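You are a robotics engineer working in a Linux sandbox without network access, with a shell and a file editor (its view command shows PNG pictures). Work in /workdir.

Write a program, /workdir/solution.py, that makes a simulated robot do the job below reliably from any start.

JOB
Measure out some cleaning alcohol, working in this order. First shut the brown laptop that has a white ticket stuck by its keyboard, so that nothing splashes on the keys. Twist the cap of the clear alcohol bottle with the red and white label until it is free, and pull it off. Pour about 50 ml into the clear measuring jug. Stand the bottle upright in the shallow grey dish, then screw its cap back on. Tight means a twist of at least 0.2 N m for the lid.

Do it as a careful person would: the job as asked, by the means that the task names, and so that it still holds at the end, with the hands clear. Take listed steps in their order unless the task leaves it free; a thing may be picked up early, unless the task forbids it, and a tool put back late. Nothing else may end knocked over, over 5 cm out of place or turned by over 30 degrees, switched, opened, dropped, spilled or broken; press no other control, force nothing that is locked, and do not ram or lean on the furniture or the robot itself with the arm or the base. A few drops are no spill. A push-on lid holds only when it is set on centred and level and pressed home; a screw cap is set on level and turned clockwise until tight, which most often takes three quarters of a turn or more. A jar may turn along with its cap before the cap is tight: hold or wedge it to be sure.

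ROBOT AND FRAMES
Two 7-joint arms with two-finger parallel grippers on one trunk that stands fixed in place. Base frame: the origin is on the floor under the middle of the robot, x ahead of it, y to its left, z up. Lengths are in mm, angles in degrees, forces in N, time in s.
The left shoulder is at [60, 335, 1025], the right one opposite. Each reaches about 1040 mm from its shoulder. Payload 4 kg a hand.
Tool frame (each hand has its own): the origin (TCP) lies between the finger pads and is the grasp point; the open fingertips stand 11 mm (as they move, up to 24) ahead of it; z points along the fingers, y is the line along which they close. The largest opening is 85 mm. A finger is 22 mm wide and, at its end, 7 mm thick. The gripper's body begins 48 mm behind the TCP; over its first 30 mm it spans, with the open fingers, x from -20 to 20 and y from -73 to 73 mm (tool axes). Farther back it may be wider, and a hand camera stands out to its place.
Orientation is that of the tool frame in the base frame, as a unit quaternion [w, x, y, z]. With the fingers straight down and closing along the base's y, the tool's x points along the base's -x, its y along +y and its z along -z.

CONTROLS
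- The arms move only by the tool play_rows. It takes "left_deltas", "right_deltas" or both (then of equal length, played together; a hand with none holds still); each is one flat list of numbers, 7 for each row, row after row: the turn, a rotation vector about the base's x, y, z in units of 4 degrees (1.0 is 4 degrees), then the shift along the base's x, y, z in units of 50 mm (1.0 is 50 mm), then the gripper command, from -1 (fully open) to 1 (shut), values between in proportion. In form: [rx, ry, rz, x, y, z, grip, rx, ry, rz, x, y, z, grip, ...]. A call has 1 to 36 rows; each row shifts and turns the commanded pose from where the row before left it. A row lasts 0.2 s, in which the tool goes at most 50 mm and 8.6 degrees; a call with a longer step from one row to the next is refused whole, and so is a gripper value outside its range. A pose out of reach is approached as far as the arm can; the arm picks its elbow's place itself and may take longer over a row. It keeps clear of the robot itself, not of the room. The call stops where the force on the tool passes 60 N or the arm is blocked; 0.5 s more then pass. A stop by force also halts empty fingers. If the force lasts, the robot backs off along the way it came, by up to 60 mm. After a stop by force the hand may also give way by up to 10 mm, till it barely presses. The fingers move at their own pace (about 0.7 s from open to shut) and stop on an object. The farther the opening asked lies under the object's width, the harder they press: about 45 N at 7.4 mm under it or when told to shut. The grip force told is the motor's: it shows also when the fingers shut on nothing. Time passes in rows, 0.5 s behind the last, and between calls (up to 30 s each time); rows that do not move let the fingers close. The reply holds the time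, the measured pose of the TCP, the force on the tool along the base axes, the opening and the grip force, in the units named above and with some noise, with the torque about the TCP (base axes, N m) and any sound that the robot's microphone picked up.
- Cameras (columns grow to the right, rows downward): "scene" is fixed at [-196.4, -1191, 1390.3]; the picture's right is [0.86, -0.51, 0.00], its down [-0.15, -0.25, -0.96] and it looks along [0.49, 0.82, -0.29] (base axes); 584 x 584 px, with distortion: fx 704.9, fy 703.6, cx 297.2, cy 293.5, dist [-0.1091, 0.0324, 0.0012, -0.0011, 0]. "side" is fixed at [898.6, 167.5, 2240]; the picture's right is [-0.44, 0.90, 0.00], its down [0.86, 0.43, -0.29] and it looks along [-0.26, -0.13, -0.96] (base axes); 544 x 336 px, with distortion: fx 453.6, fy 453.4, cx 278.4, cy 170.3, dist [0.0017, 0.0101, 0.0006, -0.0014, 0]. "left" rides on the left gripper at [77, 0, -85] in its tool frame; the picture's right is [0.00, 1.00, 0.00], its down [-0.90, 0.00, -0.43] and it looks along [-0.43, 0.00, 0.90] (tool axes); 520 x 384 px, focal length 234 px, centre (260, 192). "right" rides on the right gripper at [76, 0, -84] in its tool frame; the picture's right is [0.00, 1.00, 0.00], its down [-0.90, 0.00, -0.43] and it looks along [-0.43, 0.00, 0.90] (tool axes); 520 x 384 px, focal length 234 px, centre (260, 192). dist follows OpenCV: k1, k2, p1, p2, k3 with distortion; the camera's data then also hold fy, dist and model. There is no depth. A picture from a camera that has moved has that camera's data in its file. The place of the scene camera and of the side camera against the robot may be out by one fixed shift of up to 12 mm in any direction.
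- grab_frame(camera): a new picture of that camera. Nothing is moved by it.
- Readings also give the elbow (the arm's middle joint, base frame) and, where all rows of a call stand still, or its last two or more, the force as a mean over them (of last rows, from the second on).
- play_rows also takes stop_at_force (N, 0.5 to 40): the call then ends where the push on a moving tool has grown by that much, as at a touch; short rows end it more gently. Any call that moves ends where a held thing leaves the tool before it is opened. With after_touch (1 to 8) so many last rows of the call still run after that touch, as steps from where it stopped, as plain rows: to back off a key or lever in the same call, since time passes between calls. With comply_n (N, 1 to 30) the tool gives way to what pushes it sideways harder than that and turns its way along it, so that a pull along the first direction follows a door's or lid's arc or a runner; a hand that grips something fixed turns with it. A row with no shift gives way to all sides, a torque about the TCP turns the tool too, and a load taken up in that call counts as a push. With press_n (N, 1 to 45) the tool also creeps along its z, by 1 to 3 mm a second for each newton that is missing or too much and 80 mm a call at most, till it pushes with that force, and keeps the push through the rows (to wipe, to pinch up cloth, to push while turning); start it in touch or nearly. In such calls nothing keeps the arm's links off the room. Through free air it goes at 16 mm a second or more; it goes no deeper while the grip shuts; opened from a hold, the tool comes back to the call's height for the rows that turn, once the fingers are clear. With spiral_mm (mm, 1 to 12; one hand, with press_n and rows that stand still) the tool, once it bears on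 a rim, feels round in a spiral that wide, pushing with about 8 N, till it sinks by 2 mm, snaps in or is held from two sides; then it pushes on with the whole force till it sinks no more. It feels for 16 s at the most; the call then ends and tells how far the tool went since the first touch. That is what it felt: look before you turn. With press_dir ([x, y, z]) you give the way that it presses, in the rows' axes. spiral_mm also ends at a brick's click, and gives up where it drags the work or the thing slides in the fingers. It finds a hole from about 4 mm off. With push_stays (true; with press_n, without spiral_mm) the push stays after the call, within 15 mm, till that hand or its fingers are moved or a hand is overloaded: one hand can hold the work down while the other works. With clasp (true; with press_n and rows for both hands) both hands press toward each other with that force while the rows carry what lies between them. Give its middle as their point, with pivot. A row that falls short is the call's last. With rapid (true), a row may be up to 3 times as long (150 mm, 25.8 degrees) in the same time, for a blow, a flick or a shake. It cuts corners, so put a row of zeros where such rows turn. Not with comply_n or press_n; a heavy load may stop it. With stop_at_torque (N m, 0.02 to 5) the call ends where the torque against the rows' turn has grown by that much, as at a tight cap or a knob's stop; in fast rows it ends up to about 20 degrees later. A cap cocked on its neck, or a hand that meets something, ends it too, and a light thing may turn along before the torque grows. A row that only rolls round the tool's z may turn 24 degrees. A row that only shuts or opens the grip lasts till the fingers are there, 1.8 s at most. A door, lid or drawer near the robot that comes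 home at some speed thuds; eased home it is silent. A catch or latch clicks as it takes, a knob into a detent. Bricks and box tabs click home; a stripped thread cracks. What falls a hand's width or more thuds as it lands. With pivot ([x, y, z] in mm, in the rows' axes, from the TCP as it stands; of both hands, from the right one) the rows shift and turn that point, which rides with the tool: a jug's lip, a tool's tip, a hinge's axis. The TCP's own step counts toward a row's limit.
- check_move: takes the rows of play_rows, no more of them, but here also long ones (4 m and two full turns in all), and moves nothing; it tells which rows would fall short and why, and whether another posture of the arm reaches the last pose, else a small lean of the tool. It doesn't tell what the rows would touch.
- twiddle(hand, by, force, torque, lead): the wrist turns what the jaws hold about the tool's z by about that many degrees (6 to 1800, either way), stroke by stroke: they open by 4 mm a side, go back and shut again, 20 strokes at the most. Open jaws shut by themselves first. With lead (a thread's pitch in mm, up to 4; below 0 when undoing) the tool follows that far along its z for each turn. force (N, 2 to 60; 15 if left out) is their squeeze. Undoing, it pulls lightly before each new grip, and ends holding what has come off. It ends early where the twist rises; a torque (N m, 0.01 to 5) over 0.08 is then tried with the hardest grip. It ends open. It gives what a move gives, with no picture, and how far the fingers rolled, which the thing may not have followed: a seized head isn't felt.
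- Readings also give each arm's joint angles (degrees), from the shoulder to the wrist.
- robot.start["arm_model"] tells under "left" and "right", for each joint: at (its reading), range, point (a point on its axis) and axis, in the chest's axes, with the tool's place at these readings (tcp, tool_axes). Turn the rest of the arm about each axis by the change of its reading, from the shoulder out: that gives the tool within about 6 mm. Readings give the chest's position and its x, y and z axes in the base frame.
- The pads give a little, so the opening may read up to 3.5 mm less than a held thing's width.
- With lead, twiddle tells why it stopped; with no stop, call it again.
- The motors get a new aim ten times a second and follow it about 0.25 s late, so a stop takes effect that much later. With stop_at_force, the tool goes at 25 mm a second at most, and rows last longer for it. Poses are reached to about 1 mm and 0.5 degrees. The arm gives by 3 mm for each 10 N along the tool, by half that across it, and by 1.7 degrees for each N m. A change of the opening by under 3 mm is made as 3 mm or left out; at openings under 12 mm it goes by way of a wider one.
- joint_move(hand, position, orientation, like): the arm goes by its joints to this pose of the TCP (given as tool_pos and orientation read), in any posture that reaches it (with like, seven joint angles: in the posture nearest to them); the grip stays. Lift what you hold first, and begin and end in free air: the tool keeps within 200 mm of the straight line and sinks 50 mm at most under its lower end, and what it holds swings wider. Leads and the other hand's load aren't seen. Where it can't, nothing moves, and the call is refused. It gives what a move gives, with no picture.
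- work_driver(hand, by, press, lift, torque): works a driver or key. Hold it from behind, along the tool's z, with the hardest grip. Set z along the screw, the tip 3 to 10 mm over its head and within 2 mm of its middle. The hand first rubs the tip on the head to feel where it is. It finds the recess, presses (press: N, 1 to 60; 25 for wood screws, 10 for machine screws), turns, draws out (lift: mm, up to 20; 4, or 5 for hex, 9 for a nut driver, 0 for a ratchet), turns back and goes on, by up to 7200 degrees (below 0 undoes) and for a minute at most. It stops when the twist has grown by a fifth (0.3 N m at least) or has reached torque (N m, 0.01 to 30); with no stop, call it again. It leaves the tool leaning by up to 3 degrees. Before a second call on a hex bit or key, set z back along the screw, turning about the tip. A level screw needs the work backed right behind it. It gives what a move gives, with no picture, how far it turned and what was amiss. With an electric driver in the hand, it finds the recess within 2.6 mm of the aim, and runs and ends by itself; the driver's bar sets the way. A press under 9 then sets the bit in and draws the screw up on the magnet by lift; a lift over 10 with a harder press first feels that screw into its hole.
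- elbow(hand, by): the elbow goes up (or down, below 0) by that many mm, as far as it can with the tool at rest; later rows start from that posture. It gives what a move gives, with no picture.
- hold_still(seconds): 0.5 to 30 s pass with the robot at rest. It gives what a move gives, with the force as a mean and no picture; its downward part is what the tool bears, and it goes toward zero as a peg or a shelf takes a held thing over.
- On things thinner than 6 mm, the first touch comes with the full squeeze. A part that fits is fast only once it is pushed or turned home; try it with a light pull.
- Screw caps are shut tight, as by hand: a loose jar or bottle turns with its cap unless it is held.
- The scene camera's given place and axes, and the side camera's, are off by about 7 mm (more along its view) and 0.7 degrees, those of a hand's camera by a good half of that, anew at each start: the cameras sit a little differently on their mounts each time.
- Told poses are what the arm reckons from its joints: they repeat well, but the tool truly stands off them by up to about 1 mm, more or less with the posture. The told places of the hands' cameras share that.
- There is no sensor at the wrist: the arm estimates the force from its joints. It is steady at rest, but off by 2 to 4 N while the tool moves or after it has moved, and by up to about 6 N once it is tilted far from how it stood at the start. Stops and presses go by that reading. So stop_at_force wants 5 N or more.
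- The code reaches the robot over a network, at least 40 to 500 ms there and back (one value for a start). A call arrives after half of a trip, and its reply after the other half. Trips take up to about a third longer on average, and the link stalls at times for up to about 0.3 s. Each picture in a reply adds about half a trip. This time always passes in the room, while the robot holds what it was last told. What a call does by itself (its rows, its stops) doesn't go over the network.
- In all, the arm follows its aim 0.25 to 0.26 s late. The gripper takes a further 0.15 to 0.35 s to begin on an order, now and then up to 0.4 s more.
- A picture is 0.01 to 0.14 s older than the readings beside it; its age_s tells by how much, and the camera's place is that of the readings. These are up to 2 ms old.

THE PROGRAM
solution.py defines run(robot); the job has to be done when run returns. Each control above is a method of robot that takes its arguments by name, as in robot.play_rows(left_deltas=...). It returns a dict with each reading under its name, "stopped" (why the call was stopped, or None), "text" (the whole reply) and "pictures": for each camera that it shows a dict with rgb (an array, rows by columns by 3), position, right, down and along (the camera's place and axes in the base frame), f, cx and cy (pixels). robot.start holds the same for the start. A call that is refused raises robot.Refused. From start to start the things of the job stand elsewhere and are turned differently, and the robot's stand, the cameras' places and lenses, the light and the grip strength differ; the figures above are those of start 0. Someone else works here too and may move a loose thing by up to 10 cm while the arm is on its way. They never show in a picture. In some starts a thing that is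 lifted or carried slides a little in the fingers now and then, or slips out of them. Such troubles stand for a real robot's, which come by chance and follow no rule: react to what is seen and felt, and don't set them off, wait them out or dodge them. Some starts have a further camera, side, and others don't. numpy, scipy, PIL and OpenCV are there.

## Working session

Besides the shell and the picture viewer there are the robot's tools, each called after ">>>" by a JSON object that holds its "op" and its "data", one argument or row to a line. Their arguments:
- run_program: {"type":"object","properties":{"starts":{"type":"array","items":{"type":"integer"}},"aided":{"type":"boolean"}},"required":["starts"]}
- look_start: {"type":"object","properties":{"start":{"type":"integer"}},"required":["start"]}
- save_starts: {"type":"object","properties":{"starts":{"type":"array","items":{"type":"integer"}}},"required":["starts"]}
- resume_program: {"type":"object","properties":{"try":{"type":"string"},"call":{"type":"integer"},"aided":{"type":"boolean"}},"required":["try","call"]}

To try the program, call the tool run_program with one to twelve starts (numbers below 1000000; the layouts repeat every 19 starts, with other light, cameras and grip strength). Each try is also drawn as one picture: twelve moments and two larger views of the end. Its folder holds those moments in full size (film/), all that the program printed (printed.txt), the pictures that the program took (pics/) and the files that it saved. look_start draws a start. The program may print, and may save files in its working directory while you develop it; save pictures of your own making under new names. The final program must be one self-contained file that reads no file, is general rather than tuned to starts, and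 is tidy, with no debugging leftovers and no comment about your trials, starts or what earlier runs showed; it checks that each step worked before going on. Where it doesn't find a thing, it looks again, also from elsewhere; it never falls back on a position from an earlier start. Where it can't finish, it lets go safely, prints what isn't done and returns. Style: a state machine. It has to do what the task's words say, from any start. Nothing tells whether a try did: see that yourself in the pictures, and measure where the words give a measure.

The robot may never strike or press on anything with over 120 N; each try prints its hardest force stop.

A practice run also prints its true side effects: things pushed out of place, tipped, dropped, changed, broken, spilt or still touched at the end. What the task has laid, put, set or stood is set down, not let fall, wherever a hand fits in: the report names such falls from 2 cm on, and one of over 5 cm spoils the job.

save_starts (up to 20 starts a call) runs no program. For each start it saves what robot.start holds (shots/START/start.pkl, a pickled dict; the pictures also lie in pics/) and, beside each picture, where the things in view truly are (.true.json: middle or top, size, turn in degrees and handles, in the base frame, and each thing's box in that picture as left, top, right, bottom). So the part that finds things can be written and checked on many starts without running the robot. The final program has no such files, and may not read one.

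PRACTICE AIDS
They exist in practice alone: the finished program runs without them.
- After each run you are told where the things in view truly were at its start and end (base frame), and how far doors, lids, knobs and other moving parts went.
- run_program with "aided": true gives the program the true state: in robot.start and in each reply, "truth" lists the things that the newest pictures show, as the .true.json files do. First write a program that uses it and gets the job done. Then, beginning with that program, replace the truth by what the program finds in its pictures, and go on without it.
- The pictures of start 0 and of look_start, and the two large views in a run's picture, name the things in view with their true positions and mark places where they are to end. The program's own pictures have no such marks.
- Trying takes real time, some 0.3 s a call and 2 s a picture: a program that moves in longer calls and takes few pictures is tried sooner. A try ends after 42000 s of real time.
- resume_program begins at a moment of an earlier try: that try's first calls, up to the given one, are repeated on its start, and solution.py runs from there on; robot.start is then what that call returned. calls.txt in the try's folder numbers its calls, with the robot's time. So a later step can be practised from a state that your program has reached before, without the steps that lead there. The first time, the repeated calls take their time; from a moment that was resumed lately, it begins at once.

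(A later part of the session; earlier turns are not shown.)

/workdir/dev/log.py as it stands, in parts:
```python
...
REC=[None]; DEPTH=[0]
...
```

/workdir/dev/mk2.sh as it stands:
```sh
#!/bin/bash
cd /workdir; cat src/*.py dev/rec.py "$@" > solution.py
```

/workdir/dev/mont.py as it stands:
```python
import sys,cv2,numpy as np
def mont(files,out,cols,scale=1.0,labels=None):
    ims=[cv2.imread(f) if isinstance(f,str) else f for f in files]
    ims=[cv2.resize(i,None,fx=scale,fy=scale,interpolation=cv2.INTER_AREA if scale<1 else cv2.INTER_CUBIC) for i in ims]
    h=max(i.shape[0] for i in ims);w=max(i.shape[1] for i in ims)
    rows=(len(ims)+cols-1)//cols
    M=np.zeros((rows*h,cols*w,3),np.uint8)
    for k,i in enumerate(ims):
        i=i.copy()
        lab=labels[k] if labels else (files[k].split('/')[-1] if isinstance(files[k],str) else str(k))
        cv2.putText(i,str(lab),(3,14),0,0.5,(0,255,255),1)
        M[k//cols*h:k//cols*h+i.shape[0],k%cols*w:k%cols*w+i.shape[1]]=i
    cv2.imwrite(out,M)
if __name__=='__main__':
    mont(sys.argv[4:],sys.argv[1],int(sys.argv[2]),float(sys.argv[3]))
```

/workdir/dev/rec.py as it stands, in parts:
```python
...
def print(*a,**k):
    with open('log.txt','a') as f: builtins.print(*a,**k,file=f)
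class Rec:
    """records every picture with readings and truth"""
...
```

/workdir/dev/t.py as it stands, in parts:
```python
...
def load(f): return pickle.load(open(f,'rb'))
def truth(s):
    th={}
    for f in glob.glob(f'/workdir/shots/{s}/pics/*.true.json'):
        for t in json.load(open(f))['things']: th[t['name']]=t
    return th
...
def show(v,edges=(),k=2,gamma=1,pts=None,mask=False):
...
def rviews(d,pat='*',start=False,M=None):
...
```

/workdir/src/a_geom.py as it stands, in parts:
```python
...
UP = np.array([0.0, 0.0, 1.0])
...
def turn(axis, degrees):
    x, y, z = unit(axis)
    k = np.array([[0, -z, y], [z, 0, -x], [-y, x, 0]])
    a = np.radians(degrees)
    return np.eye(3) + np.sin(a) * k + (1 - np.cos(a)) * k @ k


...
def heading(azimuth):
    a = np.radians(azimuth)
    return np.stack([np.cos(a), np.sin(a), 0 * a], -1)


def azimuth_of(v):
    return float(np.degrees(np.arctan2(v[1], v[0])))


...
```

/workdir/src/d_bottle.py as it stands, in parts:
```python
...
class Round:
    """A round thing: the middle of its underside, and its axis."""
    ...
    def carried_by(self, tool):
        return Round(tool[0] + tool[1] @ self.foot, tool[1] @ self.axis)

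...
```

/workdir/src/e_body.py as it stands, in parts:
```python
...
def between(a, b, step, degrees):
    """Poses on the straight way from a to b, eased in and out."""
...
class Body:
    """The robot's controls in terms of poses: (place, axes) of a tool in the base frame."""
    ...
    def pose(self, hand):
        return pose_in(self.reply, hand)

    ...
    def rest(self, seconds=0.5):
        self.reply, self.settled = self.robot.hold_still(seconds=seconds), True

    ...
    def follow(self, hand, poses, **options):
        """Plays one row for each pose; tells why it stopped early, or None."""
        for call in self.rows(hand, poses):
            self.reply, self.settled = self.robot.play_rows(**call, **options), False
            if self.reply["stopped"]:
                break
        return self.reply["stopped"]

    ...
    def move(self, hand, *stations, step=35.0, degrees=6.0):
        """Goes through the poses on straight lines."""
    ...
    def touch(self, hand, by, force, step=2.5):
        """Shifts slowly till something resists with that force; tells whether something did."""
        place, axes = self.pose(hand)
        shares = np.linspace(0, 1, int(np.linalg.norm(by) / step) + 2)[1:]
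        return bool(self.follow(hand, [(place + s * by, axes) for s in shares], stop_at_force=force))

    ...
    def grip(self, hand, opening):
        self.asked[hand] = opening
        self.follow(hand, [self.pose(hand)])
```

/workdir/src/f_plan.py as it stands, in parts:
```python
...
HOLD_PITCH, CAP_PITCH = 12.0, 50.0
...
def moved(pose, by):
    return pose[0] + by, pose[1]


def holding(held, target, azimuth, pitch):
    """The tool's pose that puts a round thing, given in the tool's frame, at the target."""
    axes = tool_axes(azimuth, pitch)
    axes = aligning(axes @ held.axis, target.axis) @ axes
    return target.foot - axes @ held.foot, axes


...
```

```bash
cd /workdir; sed -n '38,60p' runs/017_start141/calls.txt | cut -c1-250; echo ======; cut -c1-190 runs/017_start150/log.txt | grep -v 'fit_held\|fit_standing' | sed -n '14,200p' | head -120
```

```text
38 93.3 s grab_frame
39 95.2 s play_rows
40 97.0 s play_rows
41 104.3 s play_rows
42 105.4 s hold_still
43 105.5 s grab_frame
44 107.5 s play_rows
45 110.8 s play_rows
46 111.9 s play_rows
47 113.5 s play_rows
48 115.1 s hold_still
49 116.0 s play_rows
50 117.2 s play_rows
51 118.2 s play_rows
52 119.8 s hold_still
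53 120.7 s play_rows
54 121.5 s play_rows
55 122.5 s play_rows
56 124.1 s hold_still
57 124.9 s play_rows
58 125.7 s play_rows
59 126.6 s play_rows
60 128.2 s hold_still
======
  #9 cap_height  155.1 
  #9 liquid_level  55.6 
  #9 liquid_level  55.6 
> uncap t 82.8 real 201
  #10 cap_height  155.1 
  #11 fit_cap  R[571.5 -66.3 914.8] lean 0.0 m1.00 err [ 0.5  0.7 -1.2] tilt 0 intool [-37.1  -0.6  53.5]
   stroke to az 72 Tz -0.25 -0.2 F [-2.6, -4.6, 0.4] w 29.1 elbows 945 1365
  #12 cap_height  156.2 
   stroke to az 72 Tz -0.25 -0.23 F [-0.5, -1.8, 1.4] w 29.6 elbows 949 1319
  #13 cap_height  157.2 
   stroke to az 72 Tz -0.27 -0.2 F [-1.1, -0.4, -0.1] w 29.1 elbows 945 1278
  #14 cap_height  158.4 
   stroke to az 72 Tz -0.16 -0.24 F [0.0, -0.3, 1.6] w 29.6 elbows 946 1239
  #15 cap_height  159.5 
  #16 fit_cap  R[571.8 -65.9 980.4] lean 0.0 m0.67 err [ 0.8  0.1 -0.6] tilt 1 intool [-10.3   0.2  22.4]
> put_cap_down t 159.5 real 490
   [play_rows] stopped in row 8 (right hand): force
  #17 fit_cap  R[ 579.4 -171.5  759.7] lean 0.0 m1.00 err [ 0.4 -0.5 -0.3] tilt 0 intool [-57.    0.5  77.2]
> go_to_jug t 176.5 real 539
  #18 find_shape jug P[ 717.8 -446.7] 238 err [ 0.5 -1.2]
> bring_jug_nearer t 181.8 real 554
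  #19 find_shape jug P[ 718.  -445.6] 60 err [ 0.8 -0.1]
> go_to_jug t 199.5 real 603
  #20 find_shape jug P[ 714.2 -437.8] 240 err [ 0.8 -0.8]
> pour t 212.5 real 640
  #22 still_there jug True 
> measure t 221.7 real 662
  #23 liquid_level  54.8 
> go_to_dish t 224.1 real 669
  #25 find_shape dish P[ 800.5 -171.4] 90 err [ 0.5 -1.4]
> stand_bottle t 238.2 real 705
  #27 still_there dish True 
   [play_rows] stopped in row 12 (left hand): force
> fetch_cap t 259.2 real 757
  #30 fit_cap  R[ 579.3 -171.7  759.9] lean 0.0 m1.00 err [ 0.3 -0.7 -0.1] tilt 0 intool [-58.    0.1  78.6]
> set_cap t 276.2 real 789
  #32 fit_cap  R[ 777.3 -216.9  943.1] lean 0.1 m0.67 err [ 0.3  0.1 -0.9] tilt 0 intool [-14.    0.3  26.1]
  #32 fit_neck  R[ 800.  -172.4  764.6] lean 0.0 err [ 0.  -0.4  0.6]
  #33 fit_cap  R[ 800.2 -173.2  938.7] lean 0.8 m0.92 err [ 0.3 -1.1 -0.3] tilt 0 intool [-14.3   0.5  25.2]
  #34 fit_cap  R[ 800.2 -171.9  936.5] lean 0.4 m0.96 err [ 0.1 -1.  -0.5] tilt 1 intool [-14.2   0.6  25.6]
   [play_rows] stopped in row 11 (right hand): force
  #35 fit_cap  R[ 800.2 -172.4  931.3] lean 0.5 m0.96 err [ 0.2 -0.5 -0.7] tilt 1 intool [-14.5   0.8  25.4]
set_cap: the cap does not go over the neck
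> recover t 299.5 real 844
> go_to_bottle t 305.5 real 856
  #36 find_bottle  R[ 800.5 -171.4  764.8] lean 0.0 err [0.5 0.6 0.8]
> take_bottle t 309.0 real 866
  #39 fit_with_mount  R[ 800.2 -172.4  763.8] lean 0.0 err [ 0.2 -0.4 -0.2]
> set_cap t 327.3 real 911
  #42 fit_cap  R[ 776.9 -217.7  943.8] lean 0.1 m0.73 err [ 0.9 -0.7 -0.2] tilt 0 intool [-13.8   0.6  25.8]
  #42 fit_neck  R[ 800.3 -172.8  764.6] lean 0.0 err [0.3 0.2 0.6]
  #43 fit_cap  R[ 800.  -174.4  937.9] lean 0.6 m0.92 err [ 0.1 -0.4 -0.1] tilt 0 intool [-14.3   0.7  25.3]
  #44 fit_cap  R[ 800.5 -172.6  936.6] lean 0.2 m0.96 err [ 0.5 -0.6 -0.4] tilt 1 intool [-14.6   1.   25.3]
   [play_rows] stopped in row 11 (right hand): force
  #45 fit_cap  R[ 800.8 -172.8  931.5] lean 0.4 m0.96 err [ 0.9 -0.8 -0.5] tilt 1 intool [-14.4   1.   25.3]
set_cap: the cap does not go over the neck
> recover t 350.2 real 968
> go_to_bottle t 356.2 real 982
  #46 find_bottle  R[ 799.6 -172.1  764.8] lean 0.0 err [-0.4  0.9  0.8]
> take_bottle t 359.8 real 992
  #49 fit_with_mount  R[ 800.3 -172.7  763.7] lean 0.0 err [ 0.3  0.3 -0.3]
> set_cap t 378.2 real 1040
  #52 fit_cap  R[ 778.  -217.9  943.7] lean 0.8 m0.67 err [ 1.  -0.8 -0.3] tilt 0 intool [-13.5   1.1  25.4]
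  #52 fit_neck  R[ 800.1 -173.   764.5] lean 0.0 err [ 0.1 -0.   0.5]
  #53 fit_cap  R[ 800.3 -174.2  936.9] lean 0.3 m0.96 err [ 1.3 -1.2 -1.1] tilt 0 intool [-14.7   1.6  25.2]
  #54 fit_cap  R[ 799.8 -173.3  937. ] lean 0.7 m0.96 err [ 0.9 -1.3 -1. ] tilt 1 intool [-14.9   1.8  25.2]
   [play_rows] stopped in row 11 (right hand): force
  #55 fit_cap  R[ 800.4 -173.2  931.1] lean 0.2 m1.00 err [ 1.4 -1.2 -0.9] tilt 1 intool [-14.8   1.6  25.5]
set_cap: the cap does not go over the neck
> recover t 401.2 real 1103
> go_to_bottle t 407.3 real 1116
  #56 find_bottle  R[ 800.  -172.6  764.7] lean 0.0 err [0.  0.4 0.7]
> take_bottle t 410.9 real 1126
  #59 fit_with_mount  R[ 800.2 -173.   763.7] lean 0.0 err [ 0.2 -0.  -0.3]
> set_cap t 429.2 real 1178
  #62 fit_cap  R[ 778.4 -218.4  943.8] lean 0.8 m0.33 err [ 1.5 -1.3 -0.2] tilt 0 intool [-13.8   1.8  25.4]
  #62 fit_neck  R[ 800.5 -174.3  764.5] lean 0.0 err [ 0.5 -0.3  0.5]
  #63 fit_cap  R[ 800.1 -173.9  938. ] lean 0.1 m0.96 err [ 1.1 -0.9 -1. ] tilt 1 intool [-14.5   1.4  25.4]
   [play_rows] stopped in row 10 (right hand): force
  #64 fit_cap  R[ 800.1 -173.8  931.4] lean 0.4 m1.00 err [ 1.1 -0.8 -0.6] tilt 1 intool [-14.5   1.2  25.2]
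set_cap: the cap does not go over the neck
> recover t 449.1 real 1230
> go_to_bottle t 455.3 real 1244
  #65 find_bottle  R[ 800.2 -173.4  764.8] lean 0.0 err [0.2 0.6 0.8]
> take_bottle t 458.8 real 1253
  #68 fit_with_mount  R[ 800.6 -174.   763.6] lean 0.0 err [ 0.6  0.  -0.4]
> set_cap t 476.9 real 1302
  #71 fit_cap  R[ 779.1 -218.8  944.9] lean 1.2 m0.53 err [ 1.2 -0.6 -0.1] tilt 0 intool [-13.7   1.3  25.1]
  #71 fit_neck  R[ 801.6 -174.5  764.7] lean 0.0 err [ 0.6 -0.5  0.7]
  #72 fit_cap  R[ 800.9 -175.   937.3] lean 0.4 m1.00 err [ 0.9 -1.  -0.7] tilt 1 intool [-14.2   0.8  25.5]
  #73 fit_cap  R[ 801.2 -174.3  936.5] lean 0.2 m1.00 err [ 1.2 -1.3 -0.5] tilt 1 intool [-14.3   1.   25.6]
   [play_rows] stopped in row 10 (right hand): force
  #74 fit_cap  R[ 801.6 -174.1  931.3] lean 0.1 m1.00 err [ 0.6 -0.1 -0.7] tilt 1 intool [-14.2   0.9  25.4]
set_cap: the cap does not go over the neck
> recover t 499.1 real 1360
> go_to_bottle t 505.2 real 1378
  #75 find_bottle  R[ 801.2 -173.   764.7] lean 0.0 err [0.2 1.  0.7]
> take_bottle t 508.7 real 1389
  #78 fit_with_mount  R[ 801.6 -174.1  763.7] lean 0.0 err [ 0.6 -0.1 -0.3]
> set_cap t 526.6 real 1434
  #81 fit_cap  R[ 778.7 -219.5  944.8] lean 1.0 m0.60 err [ 1.8 -0.4 -0.2] tilt 0 intool [-13.6   1.3  24.9]
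  #81 fit_neck  R[ 801.3 -174.7  764.6] lean 0.0 err [0.3 0.3 0.6]
  #82 fit_cap  R[ 800.4 -175.2  936.9] lean 0.2 m0.96 err [ 0.4 -0.2 -1.1] tilt 1 intool [-14.3   0.9  25.3]
  #83 fit_cap  R[ 801.9 -174.4  937.2] lean 0.0 m1.00 err [ 0.9 -0.4 -0.8] tilt 1 intool [-14.4   1.   25.5]
  #84 fit_cap  R[ 801.8 -173.9  921.9] lean 0.1 m0.96 err [ 0.8 -0.9 -1.1] tilt 1 intool [-14.2   0.9  25.8]
> tighten t 559.8 real 1514
  #86 cap_height  158.1 
  #87 fit_cap  R[ 801.6 -173.4  921.9] lean 0.0 m1.00 err [ 0.6 -0.4 -0.1] tilt 0 intool [-37.1   0.1  54.5]
   stroke to az -28 Tz 0.04 -0.14 F [-4.5, -2.3, 5.7] w 29.1 elbows 967 1116
  #88 cap_height  157.1 
   stroke to az -28 Tz -0.1 -0.1 F [0.2, -0.8, 2.6] w 29.1 elbows 967 1122
  #89 cap_height  156.2 
   stroke to az -27 Tz 0.21 -0.55 F [-5.2, -2.2, 4.3] w 29.1 elbows 967 1133
  #90 cap_height  155.2 
   [play_rows] stopped in row 3 (right hand): the torque grew by the amount asked; the commanded pose is now the measured one
   stroke to az 58 Tz 0.07 -0.29 F [-0.2, 1.3, 2.8] w 29.6 elbows 965 1217
  #91 cap_height  155.1 
> let_go t 627.5 real 1749
Done: about 52 ml were poured.
> end t 636.2 real 1766
```

View /workdir/runs/017_start141/film.png

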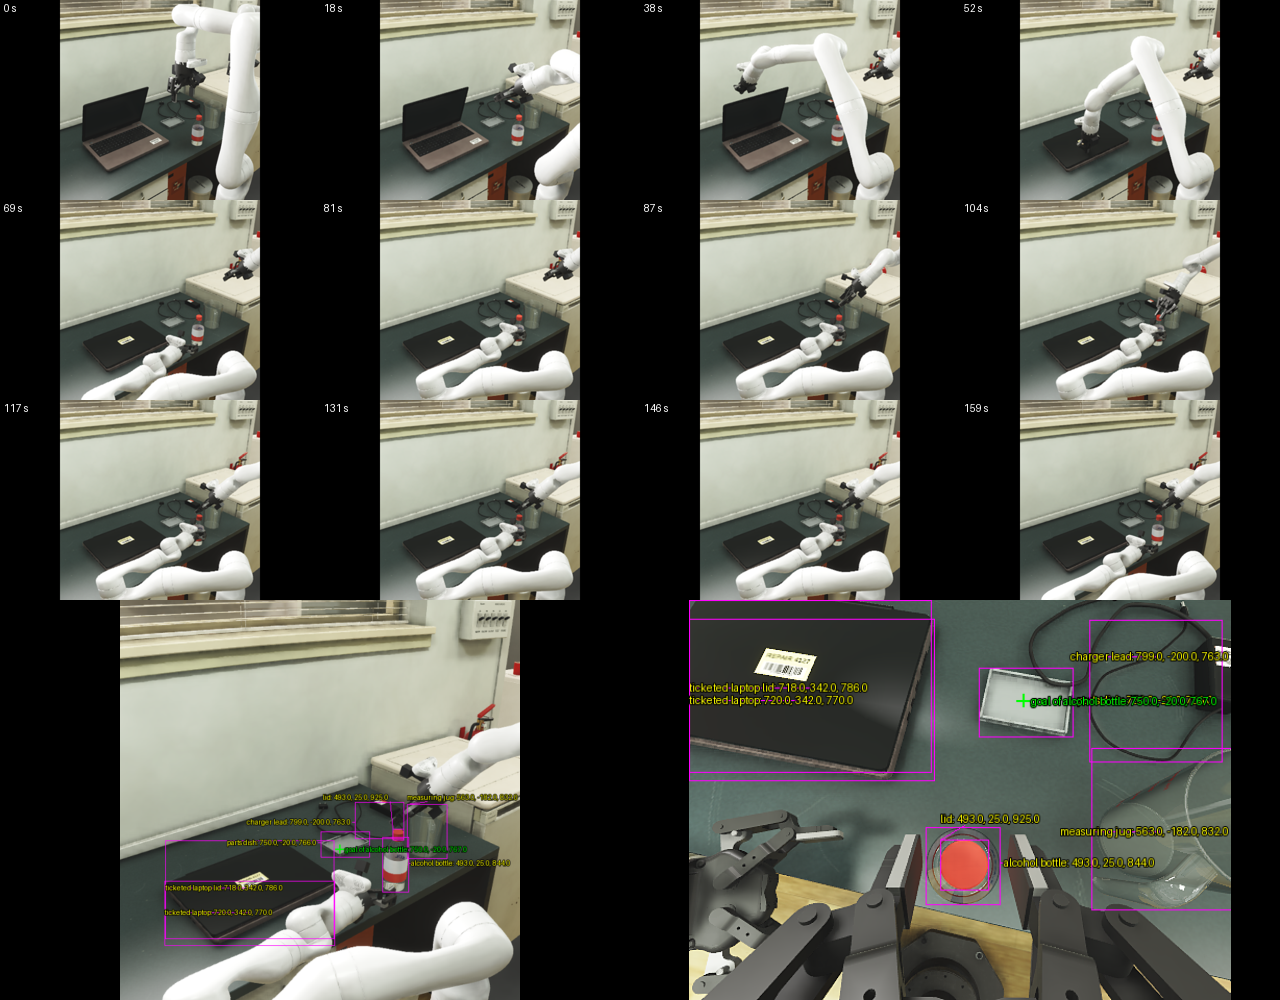

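```bash
cd /workdir; cat > /tmp/a.py <<'E'
exec(open('/workdir/dev/t.py').read())
d='runs/017_start141'; st=load(d+'/start.pkl'); print(st['arm_model']['right']['range'])
for v in rviews(d)[-11:]: print(v.name,v.last['right_tool_pos'],v.last['right_joint angles'],v.last['right_elbow'],v.last['left_joint angles'],v.last['left_elbow'])
ims=[];L=[]
for s,ns in ((150,(34,35,45,55,64,74,83,84)),(143,(36,37)),(145,range(30,48))):
  for v in rviews(f'runs/017_start{s}','*set_cap_left'):
    if int(v.name[:3]) in ns: ims.append(show(v,(),3,.7)[:480,510:1050]); L.append(f'{s} {v.name[:3]}')
mont(ims[:16],'view/m.png',4,.8,L)
E
python3 /tmp/a.py; grep -A14 '> set_cap' runs/017_start145/log.txt | cut -c1-150 | grep -v 'fit_held\|fit_standing' | head -50
```

```text
[[-175.0, 175.0], [-126.0, 126.0], [-175.0, 175.0], [2.0, 145.0], [-175.0, 175.0], [-117.0, 117.0], [-175.0, 175.0]]
002_survey_right [379.7, -399.6, 1130.2] [-44.7, -19.9, 5.4, 125.1, -48.0, 60.7, 84.5] [-45.0, -233.9, 1421.0] [21.5, -32.3, -10.1, 130.5, 34.0, 38.2, -50.9] [-147.9, 418.0, 1380.1]
003_survey_right [430.8, -130.8, 1130.2] [-55.8, -40.6, -62.9, 109.6, -24.5, 46.4, -15.3] [-104.0, -104.7, 1339.8] [21.4, -32.3, -10.1, 130.5, 34.0, 38.2, -50.9] [-147.9, 418.0, 1380.1]
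004_shut_lid_left [430.8, -130.8, 1130.2] [-55.8, -40.6, -62.9, 109.6, -24.4, 46.4, -15.3] [-104.0, -104.7, 1339.8] [17.0, 26.2, 39.5, 82.1, -23.4, 62.9, 24.7] [242.9, 280.9, 1400.0]
005_go_to_bottle_left [430.8, -130.7, 1130.2] [-55.8, -40.6, -62.9, 109.6, -24.4, 46.4, -15.3] [-104.0, -104.7, 1339.8] [-16.8, 32.4, 3.4, 133.6, -87.7, 79.9, 165.5] [275.1, 400.0, 1380.0]
006_take_bottle_left [430.8, -130.7, 1130.2] [-55.8, -40.6, -62.9, 109.6, -24.4, 46.4, -15.3] [-103.8, -105.1, 1340.0] [-65.5, 97.6, -65.0, 128.6, -19.0, 3.4, 131.6] [225.0, 714.1, 974.9]
007_take_bottle_left [430.8, -130.8, 1130.2] [-55.8, -40.6, -62.9, 109.6, -24.4, 46.4, -15.3] [-103.8, -105.1, 1340.0] [-54.1, 103.2, -71.1, 127.4, -18.0, -9.0, 129.1] [293.0, 668.9, 935.1]
008_take_bottle_left [430.8, -130.8, 1130.2] [-55.8, -40.6, -62.9, 109.6, -24.4, 46.4, -15.3] [-103.8, -105.1, 1340.0] [-44.5, 107.0, -76.0, 123.8, -20.2, -15.7, 130.4] [341.0, 620.1, 907.0]
009_take_bottle_left [430.8, -130.7, 1130.2] [-55.8, -40.6, -62.9, 109.6, -24.4, 46.4, -15.3] [-103.8, -105.1, 1340.0] [-44.4, 106.7, -75.8, 123.6, -20.0, -15.0, 130.6] [342.1, 621.0, 909.0]
010_uncap_left [430.8, -130.7, 1130.2] [-55.8, -40.6, -62.9, 109.6, -24.4, 46.4, -15.3] [-103.8, -105.1, 1340.0] [-44.4, 106.7, -75.8, 123.6, -20.0, -15.0, 130.6] [342.1, 621.0, 909.0]
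011_uncap_right [487.3, 26.1, 979.7] [-85.4, -39.2, -117.2, 98.8, -6.7, 33.1, -47.6] [24.1, -62.2, 1346.7] [-44.4, 106.8, -75.8, 123.6, -19.9, -15.0, 130.6] [342.0, 620.0, 909.1]
012_uncap_left [491.3, 16.9, 941.1] [-140.3, -33.2, -145.9, 102.5, 109.2, -61.2, -62.9] [228.0, -167.8, 1375.1] [-44.8, 107.5, -75.7, 123.5, -19.6, -14.6, 130.7] [338.9, 621.0, 904.0]
> set_cap t 282.8 real 803
  #32 fit_cap  R[ 670.9 -264.   944.4] lean 0.7 m0.67 err [-0.  -1.   0.4] tilt 1 intool [-13.2   0.1  26.1]
  #32 fit_neck  R[ 696.7 -221.5  765. ] lean 0.0 err [-0.3 -1.5  1. ]
  #33 fit_cap  R[ 695.1 -221.7  938.4] lean 1.4 m0.96 err [-1.8 -1.6  0.4] tilt 0 intool [-14.2  -1.2  25.2]
  #34 fit_cap  R[ 694.9 -221.8  922.5] lean 0.8 m0.96 err [-2.  -0.7 -0.5] tilt 1 intool [-14.1  -1.1  25.5]
> tighten t 316.2 real 885
  #36 cap_height  158.2 
  #37 fit_cap  R[ 696.9 -222.3  922.8] lean 0.0 m1.00 err [-0.1 -1.3 -0.2] tilt 0 intool [-37.2   1.6  53.9]
   stroke to az -30 Tz -0.08 0.09 F [0.6, 3.4, 1.2] w 29.3 elbows 957 1292
  #38 cap_height  157.2 
   stroke to az -30 Tz -0.02 0.42 F [-1.2, 3.7, -0.6] w 29.5 elbows 957 1292
```

View /workdir/view/m.png

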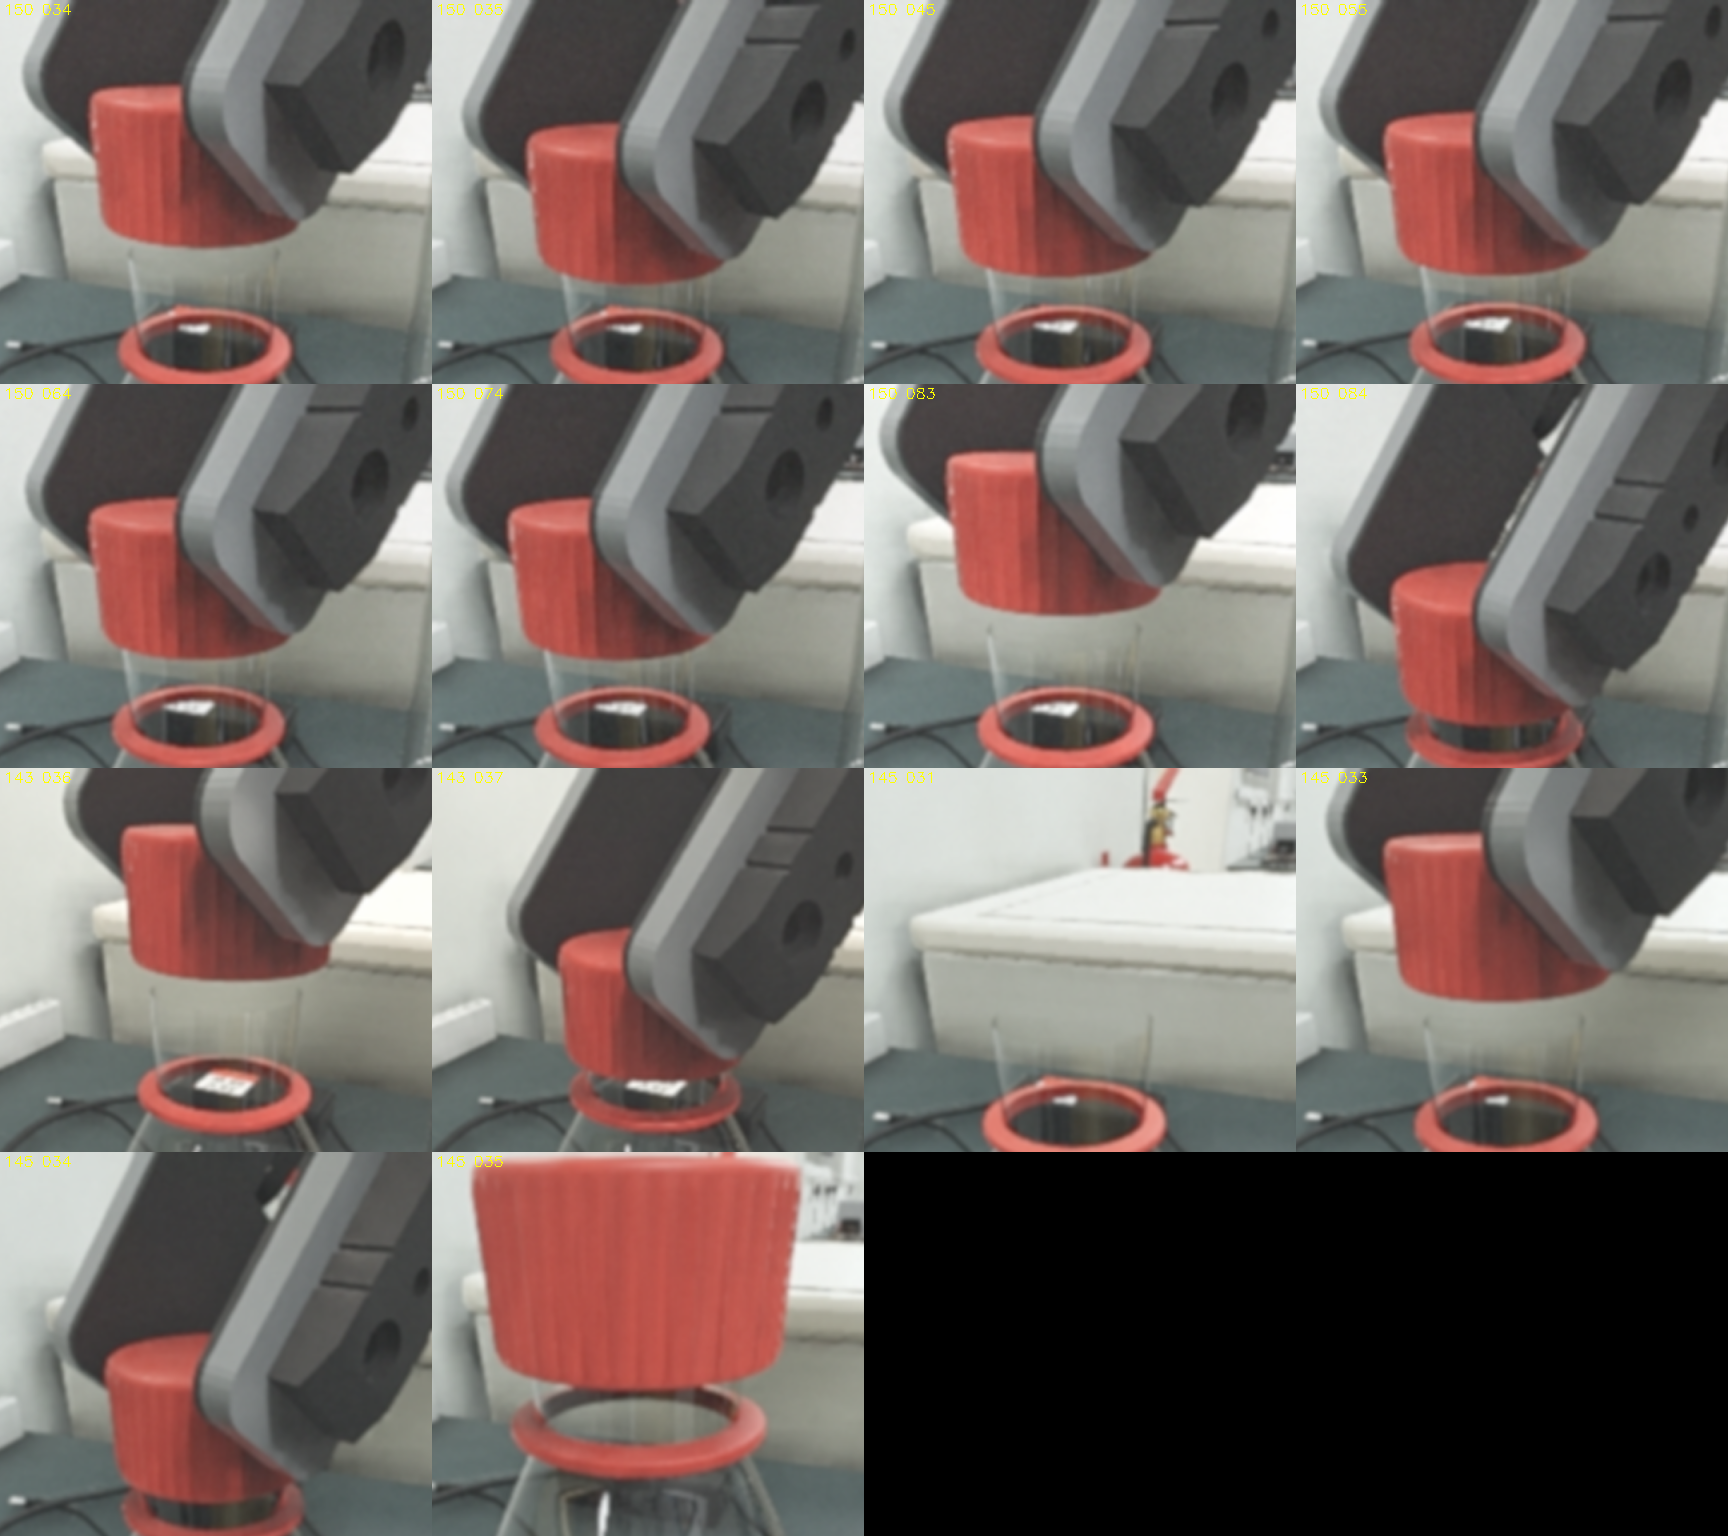

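```bash
cd /workdir; grep grab_frame runs/017_start150/calls.txt | sed -n '34p'; cat > dev/x5.py <<'E'
def run(robot):
    r=REC[0]=Rec(robot)
    b=Body.__new__(Body); b.robot=r; b.asked={'left':85.,'right':22.}; b.rest()
    p,R=b.pose('right')
    def st(tag):
        b.rest(); L=r.last; print(tag,'d',b.pose('right')[0]-p,'F',L['right_force'],'FL',L['left_force'],'w',L['right_grip_width'],'t',L['clock'])
    def up():
        b.touch('right',(p[2]-b.pose('right')[0][2])*UP+0.1,12)
    def tr():
        r.grab_frame(camera='left'); print('    ',r.truth['lid']['centre'],r.truth['lid']['tilt'],r.truth['alcohol bottle']['centre'],r.truth['alcohol bottle']['tilt'])
    st('start'); tr()
    for off in ((0,0),(1,0),(0,-1)):
        b.move('right',(p+[*off,0],R),step=3); st('hover %s'%(off,))
        b.touch('right',-14.5*UP,14,1.2); st(' unheld 14N'); tr(); up()
    lp,LR=b.pose('left'); az=azimuth_of(LR[:,2])
    b.move('left',(lp+22*heading(az)-22*UP,LR),step=8); b.grip('left',52); tr()
    for off in ((0,0),(1.5,0),(0,-1.5),(-2.5,0),(0,2.5),(2.5,-2.5)):
        b.move('right',(p+[*off,0],R),step=3); st('hover %s'%(off,))
        if b.touch('right',-14.5*UP,6,1.2):
            st(' touch')
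            b.follow('right',[b.pose('right')]*3,press_n=8,spiral_mm=3,press_dir=[0,0,-1]); st(' spiral'); tr()
        else: st(' went on')
        up()
E
dev/mk2.sh dev/log.py dev/x5.py
```

```text
140 295.0 s grab_frame
```

>>> {"op": "resume_program", "data": {
  "try": "017_start150",
  "call": 140,
  "aided": true
}}

```text
start 150: the program ran to its end; ended at 483 s after 72 calls; force stops 0; side effects: alcohol bottle is still touched; alcohol bottle/cap is still touched; picture: runs/018_start150/film.png
truly, at the start (base frame, mm): ticketed laptop lid middle [859.0, 194.0, 914.0], turned to 70.0 degrees (shut 0.0, open 112.0); alcohol bottle middle [571.0, -67.0, 844.0], turned -92.0 degrees; measuring jug middle [710.0, -458.0, 832.0], turned -120.0 degrees; parts dish middle [800.0, -170.0, 766.0], turned 90.0 degrees; lid middle [571.0, -67.0, 923.0], turned -92.0 degrees
truly, at the end (base frame, mm): ticketed laptop lid middle [768.0, 192.0, 786.0], turned to -0.0 degrees (shut 0.0, open 112.0); alcohol bottle middle [801.0, -170.0, 848.0], turned -89.0 degrees; measuring jug middle [707.0, -450.0, 832.0], turned -116.0 degrees; parts dish middle [800.0, -170.0, 766.0], turned 90.0 degrees; lid middle [801.0, -170.0, 945.0], turned -99.0 degrees; mains lead middle [951.0, -270.0, 772.0]; charger lead middle [852.0, -346.0, 763.0]; loose mains plug middle [1064.0, -291.0, 767.0], turned -33.0 degrees; laptop charger middle [900.0, -450.0, 775.0], turned 0.0 degrees; charger tip middle [1039.0, -410.0, 764.0], turned 11.0 degrees; ticketed laptop middle [770.0, 192.0, 770.0], turned -89.0 degrees
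truly, parts that move: ticketed laptop lid turns from 0 (shut) to 112 (open) degrees: 70 at the start, -0 to 70 on the way, -0 at the end; ticketed laptop power button slides from 0 (shut) to 2 (open) mm: -0 at the start, -0 to -0 on the way, -0 at the end; ticketed laptop test button slides from 0 (shut) to 2 (open) mm: -0 at the start, -0 to -0 on the way, -0 at the end; right desk top drawer slides from 0 (shut) to 430 (open) mm: 0 at the start, 0 to 0 on the way, 0 at the end; right desk second drawer slides from 0 (shut) to 430 (open) mm: 0 at the start, 0 to 0 on the way, 0 at the end
```

```bash
cd /workdir; cut -c1-260 runs/018_start150/log.txt
```

```text
start d [0. 0. 0.] F [1.5, 0.8, 3.1] FL [2.4, 1.0, -1.3] w 29.1 t 297.8
     [800.0, -171.0, 945.0] 1 [800.0, -172.0, 848.0] 0
hover (0, 0) d [0.  0.1 0. ] F [1.5, 0.9, 3.0] FL [2.3, 0.9, -1.3] w 29.1 t 300.6
 unheld 14N d [ 0.5 -0.2 -5. ] F [-1.9, -2.0, 12.4] FL [2.3, 0.9, -1.2] w 29.1 t 305.4
     [800.0, -171.0, 940.0] 1 [800.0, -172.0, 848.0] 0
hover (1, 0) d [ 0.3  0.3 -3.8] F [0.6, -0.3, 2.7] FL [2.3, 1.1, -1.4] w 29.1 t 310.2
   [play_rows] stopped in row 13 (right hand): force
 unheld 14N d [ 0.3 -0.2 -6.1] F [0.4, 1.9, 0.2] FL [2.9, 0.5, -0.5] w 29.1 t 315.1
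     [800.0, -172.0, 939.0] 0 [800.0, -172.0, 848.0] 0
hover (0, -1) d [ 0.5 -1.   0. ] F [-0.6, -1.6, 0.0] FL [2.7, 0.7, -0.7] w 29.1 t 319.4
 unheld 14N d [  0.5  -0.8 -14.4] F [-1.2, -0.1, 3.8] FL [2.8, 0.7, -0.6] w 29.1 t 324.1
     [800.0, -172.0, 931.0] 0 [800.0, -172.0, 848.0] 0
     [800.0, -172.0, 944.0] 0 [801.0, -172.0, 862.0] 0
hover (0, 0) d [-0.3  0.1  0.9] F [1.4, -2.1, 2.4] FL [2.3, 0.3, -0.1] w 29.1 t 333.8
   [play_rows] stopped in row 6 (right hand): force
 touch d [-0.2  0.2 -2.3] F [0.3, -1.0, -0.4] FL [2.1, -0.5, -0.6] w 29.1 t 337.1
   [play_rows] the right tool went since the first touch: [0.2, -0.4, 1.7]
 spiral d [-0.4  0.  -4.2] F [0.9, 1.0, 7.9] FL [3.1, -0.2, -2.0] w 29.6 t 356.1
     [800.0, -171.0, 941.0] 1 [800.0, -172.0, 858.0] 1
hover (1.5, 0) d [ 1.1 -0.3 -2.9] F [-3.9, 2.8, 4.3] FL [3.7, -2.0, -0.5] w 29.6 t 360.4
   [play_rows] stopped in row 9 (right hand): force
 touch d [ 1.3 -0.4 -6.8] F [-0.8, 0.7, 4.0] FL [3.1, -0.5, 0.1] w 29.6 t 364.5
   [play_rows] the right tool went since the first touch: [0.3, 0.1, 0.8]
 spiral d [ 1.5 -0.1 -8.2] F [-1.3, 2.4, 6.9] FL [3.7, -1.0, -2.0] w 29.1 t 383.4
     [801.0, -171.0, 937.0] 0 [801.0, -172.0, 854.0] 0
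hover (0, -1.5) d [ 0.  -1.1  0.3] F [-0.2, 2.1, 2.5] FL [1.4, -1.2, -1.0] w 29.1 t 388.3
   [play_rows] stopped in row 11 (right hand): force
 touch d [ 0.1 -1.2 -8.3] F [0.5, 0.9, 1.4] FL [0.7, -1.2, -0.2] w 29.1 t 392.8
   [play_rows] the right tool went since the first touch: [0.6, 0.1, 1.9]
 spiral d [-0.1 -2.  -9.7] F [-1.4, 3.2, 8.6] FL [2.3, -2.1, -2.5] w 29.1 t 411.7
     [800.0, -173.0, 935.0] 0 [800.0, -173.0, 853.0] 0
hover (-2.5, 0) d [-1.6 -0.9  1.1] F [-1.4, -1.0, 2.6] FL [2.7, -1.3, 0.6] w 29.1 t 416.9
   [play_rows] stopped in row 8 (right hand): force
 touch d [-1.4 -0.9 -1.6] F [2.1, 2.1, 4.2] FL [2.4, -0.5, -0.5] w 29.1 t 420.8
   [play_rows] the right tool went since the first touch: [2.5, -2.0, -9.0] | stopped in row 3 (right hand): it sank and bears again, or is held from two sides; the commanded pose is now the measured one
 spiral d [  0.2  -2.9 -14.1] F [-1.8, 1.6, 3.2] FL [1.6, -0.9, 0.8] w 29.1 t 434.8
     [800.0, -174.0, 931.0] 1 [800.0, -173.0, 849.0] 1
hover (0, 2.5) d [ 0.2  2.3 -0.5] F [-0.4, 0.7, 2.5] FL [2.2, -1.5, 1.1] w 29.1 t 439.9
   [play_rows] stopped in row 9 (right hand): force
 touch d [ 0.3  2.2 -4.9] F [0.7, 1.1, 2.9] FL [2.4, -1.5, 1.1] w 29.1 t 443.9
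   [play_rows] the right tool went since the first touch: [-0.7, -2.4, -0.1]
 spiral d [ 0.  0. -5.] F [0.4, 2.9, 10.3] FL [5.0, 0.5, 0.9] w 29.1 t 462.7
     [800.0, -171.0, 940.0] 1 [800.0, -172.0, 848.0] 1
hover (2.5, -2.5) d [ 3.2 -2.1 -1.2] F [0.0, 0.5, 2.6] FL [3.1, 0.4, 0.1] w 29.1 t 467.7
   [play_rows] stopped in row 9 (right hand): force
 touch d [ 3.4 -1.6 -5.1] F [0.3, 1.3, 2.6] FL [2.4, 0.1, -0.1] w 29.1 t 471.8
   [play_rows] the right tool went since the first touch: [-2.1, 3.9, -9.1] | stopped in row 3 (right hand): it sank and bears again, or is held from two sides; the commanded pose is now the measured one
 spiral d [  0.8   2.1 -14. ] F [0.6, -1.3, 3.8] FL [2.4, -0.4, -0.6] w 29.1 t 480.4
     [800.0, -169.0, 931.0] 1 [801.0, -171.0, 848.0] 1
```

```bash
cd /workdir; cat > dev/x5.py <<'E'
def run(robot):
    r=REC[0]=Rec(robot)
    b=Body.__new__(Body); b.robot=r; b.asked={'left':85.,'right':22.}; b.rest()
    p,R=b.pose('right'); az=azimuth_of(R[:,2]); d=heading(az); y=R[:,1]
    held=Round([-14.2,0,25.6],UP@R); c0=held.carried_by((p,R)).foot; n0=c0+[0.4,-1.0,-4.2]
    def st(tag):
        b.rest(); L=r.last; r.grab_frame(camera='left'); print(tag,'d',held.carried_by(b.pose('right')).foot-n0,'F',L['right_force'],'t',L['clock'],r.truth['lid']['centre'],r.truth['lid']['tilt'],r.truth['alcohol bottle']['centre'],r.truth['alcohol bottle']['tilt'])
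    def P(n,out,up,tip): return holding(held,Round(n+out*d+up*UP,turn(np.cross(UP,d),tip)@UP),az,CAP_PITCH)
    for off in ((0,0),(1.5,0),(-1.5,0),(0,1.5),(0,-1.5),(1.5,1.5),(-1.5,-1.5),(-1.5,1.5),(1.5,-1.5),(2.5,0),(0,2.5)):
        n=n0+off[0]*d+off[1]*y
        b.move('right',P(n,2,8,15),step=3); b.move('right',P(n,2,6,15),step=3)
        poses=[b.pose('right')]
        for k in ((2,1.3,15),(-1.5,1.0,15),(-1.5,-3,6),(0,-6,0)): poses+=between(poses[-1],P(n,*k),1.0,2.5)
        s=b.follow('right',poses[1:],stop_at_force=7)
        st('%s %s'%(off,'STOP' if s else 'ok'))
        b.follow('right',between(b.pose('right'),moved(b.pose('right'),14*UP),3,3))
E
dev/mk2.sh dev/log.py dev/x5.py
```

```text
(no output)
```

>>> {"op": "resume_program", "data": {
  "try": "017_start150",
  "call": 140,
  "aided": true
}}

```text
start 150: the program ran to its end; ended at 444 s after 67 calls; force stops 0; side effects: alcohol bottle/cap is still touched; picture: runs/019_start150/film.png
truly, at the start (base frame, mm): ticketed laptop lid middle [859.0, 194.0, 914.0], turned to 70.0 degrees (shut 0.0, open 112.0); alcohol bottle middle [571.0, -67.0, 844.0], turned -92.0 degrees; measuring jug middle [710.0, -458.0, 832.0], turned -120.0 degrees; parts dish middle [800.0, -170.0, 766.0], turned 90.0 degrees; lid middle [571.0, -67.0, 923.0], turned -92.0 degrees
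truly, at the end (base frame, mm): ticketed laptop lid middle [768.0, 192.0, 786.0], turned to -0.0 degrees (shut 0.0, open 112.0); alcohol bottle middle [800.0, -173.0, 848.0], turned -92.0 degrees; measuring jug middle [707.0, -450.0, 832.0], turned -116.0 degrees; parts dish middle [800.0, -170.0, 766.0], turned 90.0 degrees; lid middle [803.0, -171.0, 954.0], turned -98.0 degrees; mains lead middle [951.0, -270.0, 772.0]; charger lead middle [852.0, -346.0, 763.0]; loose mains plug middle [1064.0, -291.0, 767.0], turned -33.0 degrees; laptop charger middle [900.0, -450.0, 775.0], turned 0.0 degrees; ticketed laptop middle [770.0, 192.0, 770.0], turned -89.0 degrees; charger tip middle [1039.0, -410.0, 764.0], turned 11.0 degrees
truly, parts that move: ticketed laptop lid turns from 0 (shut) to 112 (open) degrees: 70 at the start, -0 to 70 on the way, -0 at the end
```

```bash
cd /workdir; cut -c1-260 runs/019_start150/log.txt
```

```text
(0, 0) ok d [ 0.1 -0.2 -5.8] F [0.5, 0.5, 2.6] t 307.5 [800.0, -172.0, 935.0] 1 [800.0, -172.0, 848.0] 0
(1.5, 0) ok d [ 1.   0.4 -6.3] F [-1.9, 1.2, 2.3] t 321.3 [801.0, -172.0, 935.0] 1 [800.0, -172.0, 848.0] 0
(-1.5, 0) ok d [ 0.  -1.3 -6.4] F [0.9, -1.1, 2.5] t 334.8 [800.0, -173.0, 934.0] 1 [800.0, -173.0, 848.0] 0
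(0, 1.5) ok d [ 1.4 -1.4 -6.6] F [-0.6, 0.3, 3.2] t 348.5 [802.0, -173.0, 934.0] 1 [800.0, -173.0, 848.0] 0
   [play_rows] stopped in row 21 (right hand): force
(0, -1.5) STOP d [-1.6  0.7 -0.3] F [-1.6, 0.6, 3.5] t 360.8 [799.0, -170.0, 940.0] 7 [800.0, -173.0, 848.0] 0
(1.5, 1.5) ok d [ 2.1  1.  -6.5] F [-2.1, 1.7, 3.7] t 374.8 [802.0, -171.0, 934.0] 1 [801.0, -172.0, 848.0] 1
(-1.5, -1.5) ok d [-1.9 -0.9 -6.4] F [-0.7, 2.6, 2.3] t 388.2 [798.0, -173.0, 934.0] 0 [800.0, -173.0, 848.0] 0
(-1.5, 1.5) ok d [ 0.6 -2.  -6.3] F [0.6, 0.8, 0.7] t 402.1 [801.0, -174.0, 934.0] 1 [800.0, -173.0, 848.0] 0
   [play_rows] stopped in row 23 (right hand): force
(1.5, -1.5) STOP d [-0.7  1.3 -1.5] F [-0.1, -2.0, 3.7] t 415.0 [800.0, -170.0, 939.0] 7 [800.0, -172.0, 848.0] 0
   [play_rows] stopped in row 26 (right hand): force
(2.5, 0) STOP d [ 2.   1.8 -0.9] F [-1.5, 1.0, 5.9] t 428.2 [802.0, -170.0, 940.0] 3 [800.0, -173.0, 848.0] 0
   [play_rows] stopped in row 28 (right hand): force
(0, 2.5) STOP d [ 2.6  0.3 -0.6] F [-0.1, 1.1, 1.7] t 441.5 [803.0, -172.0, 940.0] 1 [800.0, -173.0, 848.0] 0
```

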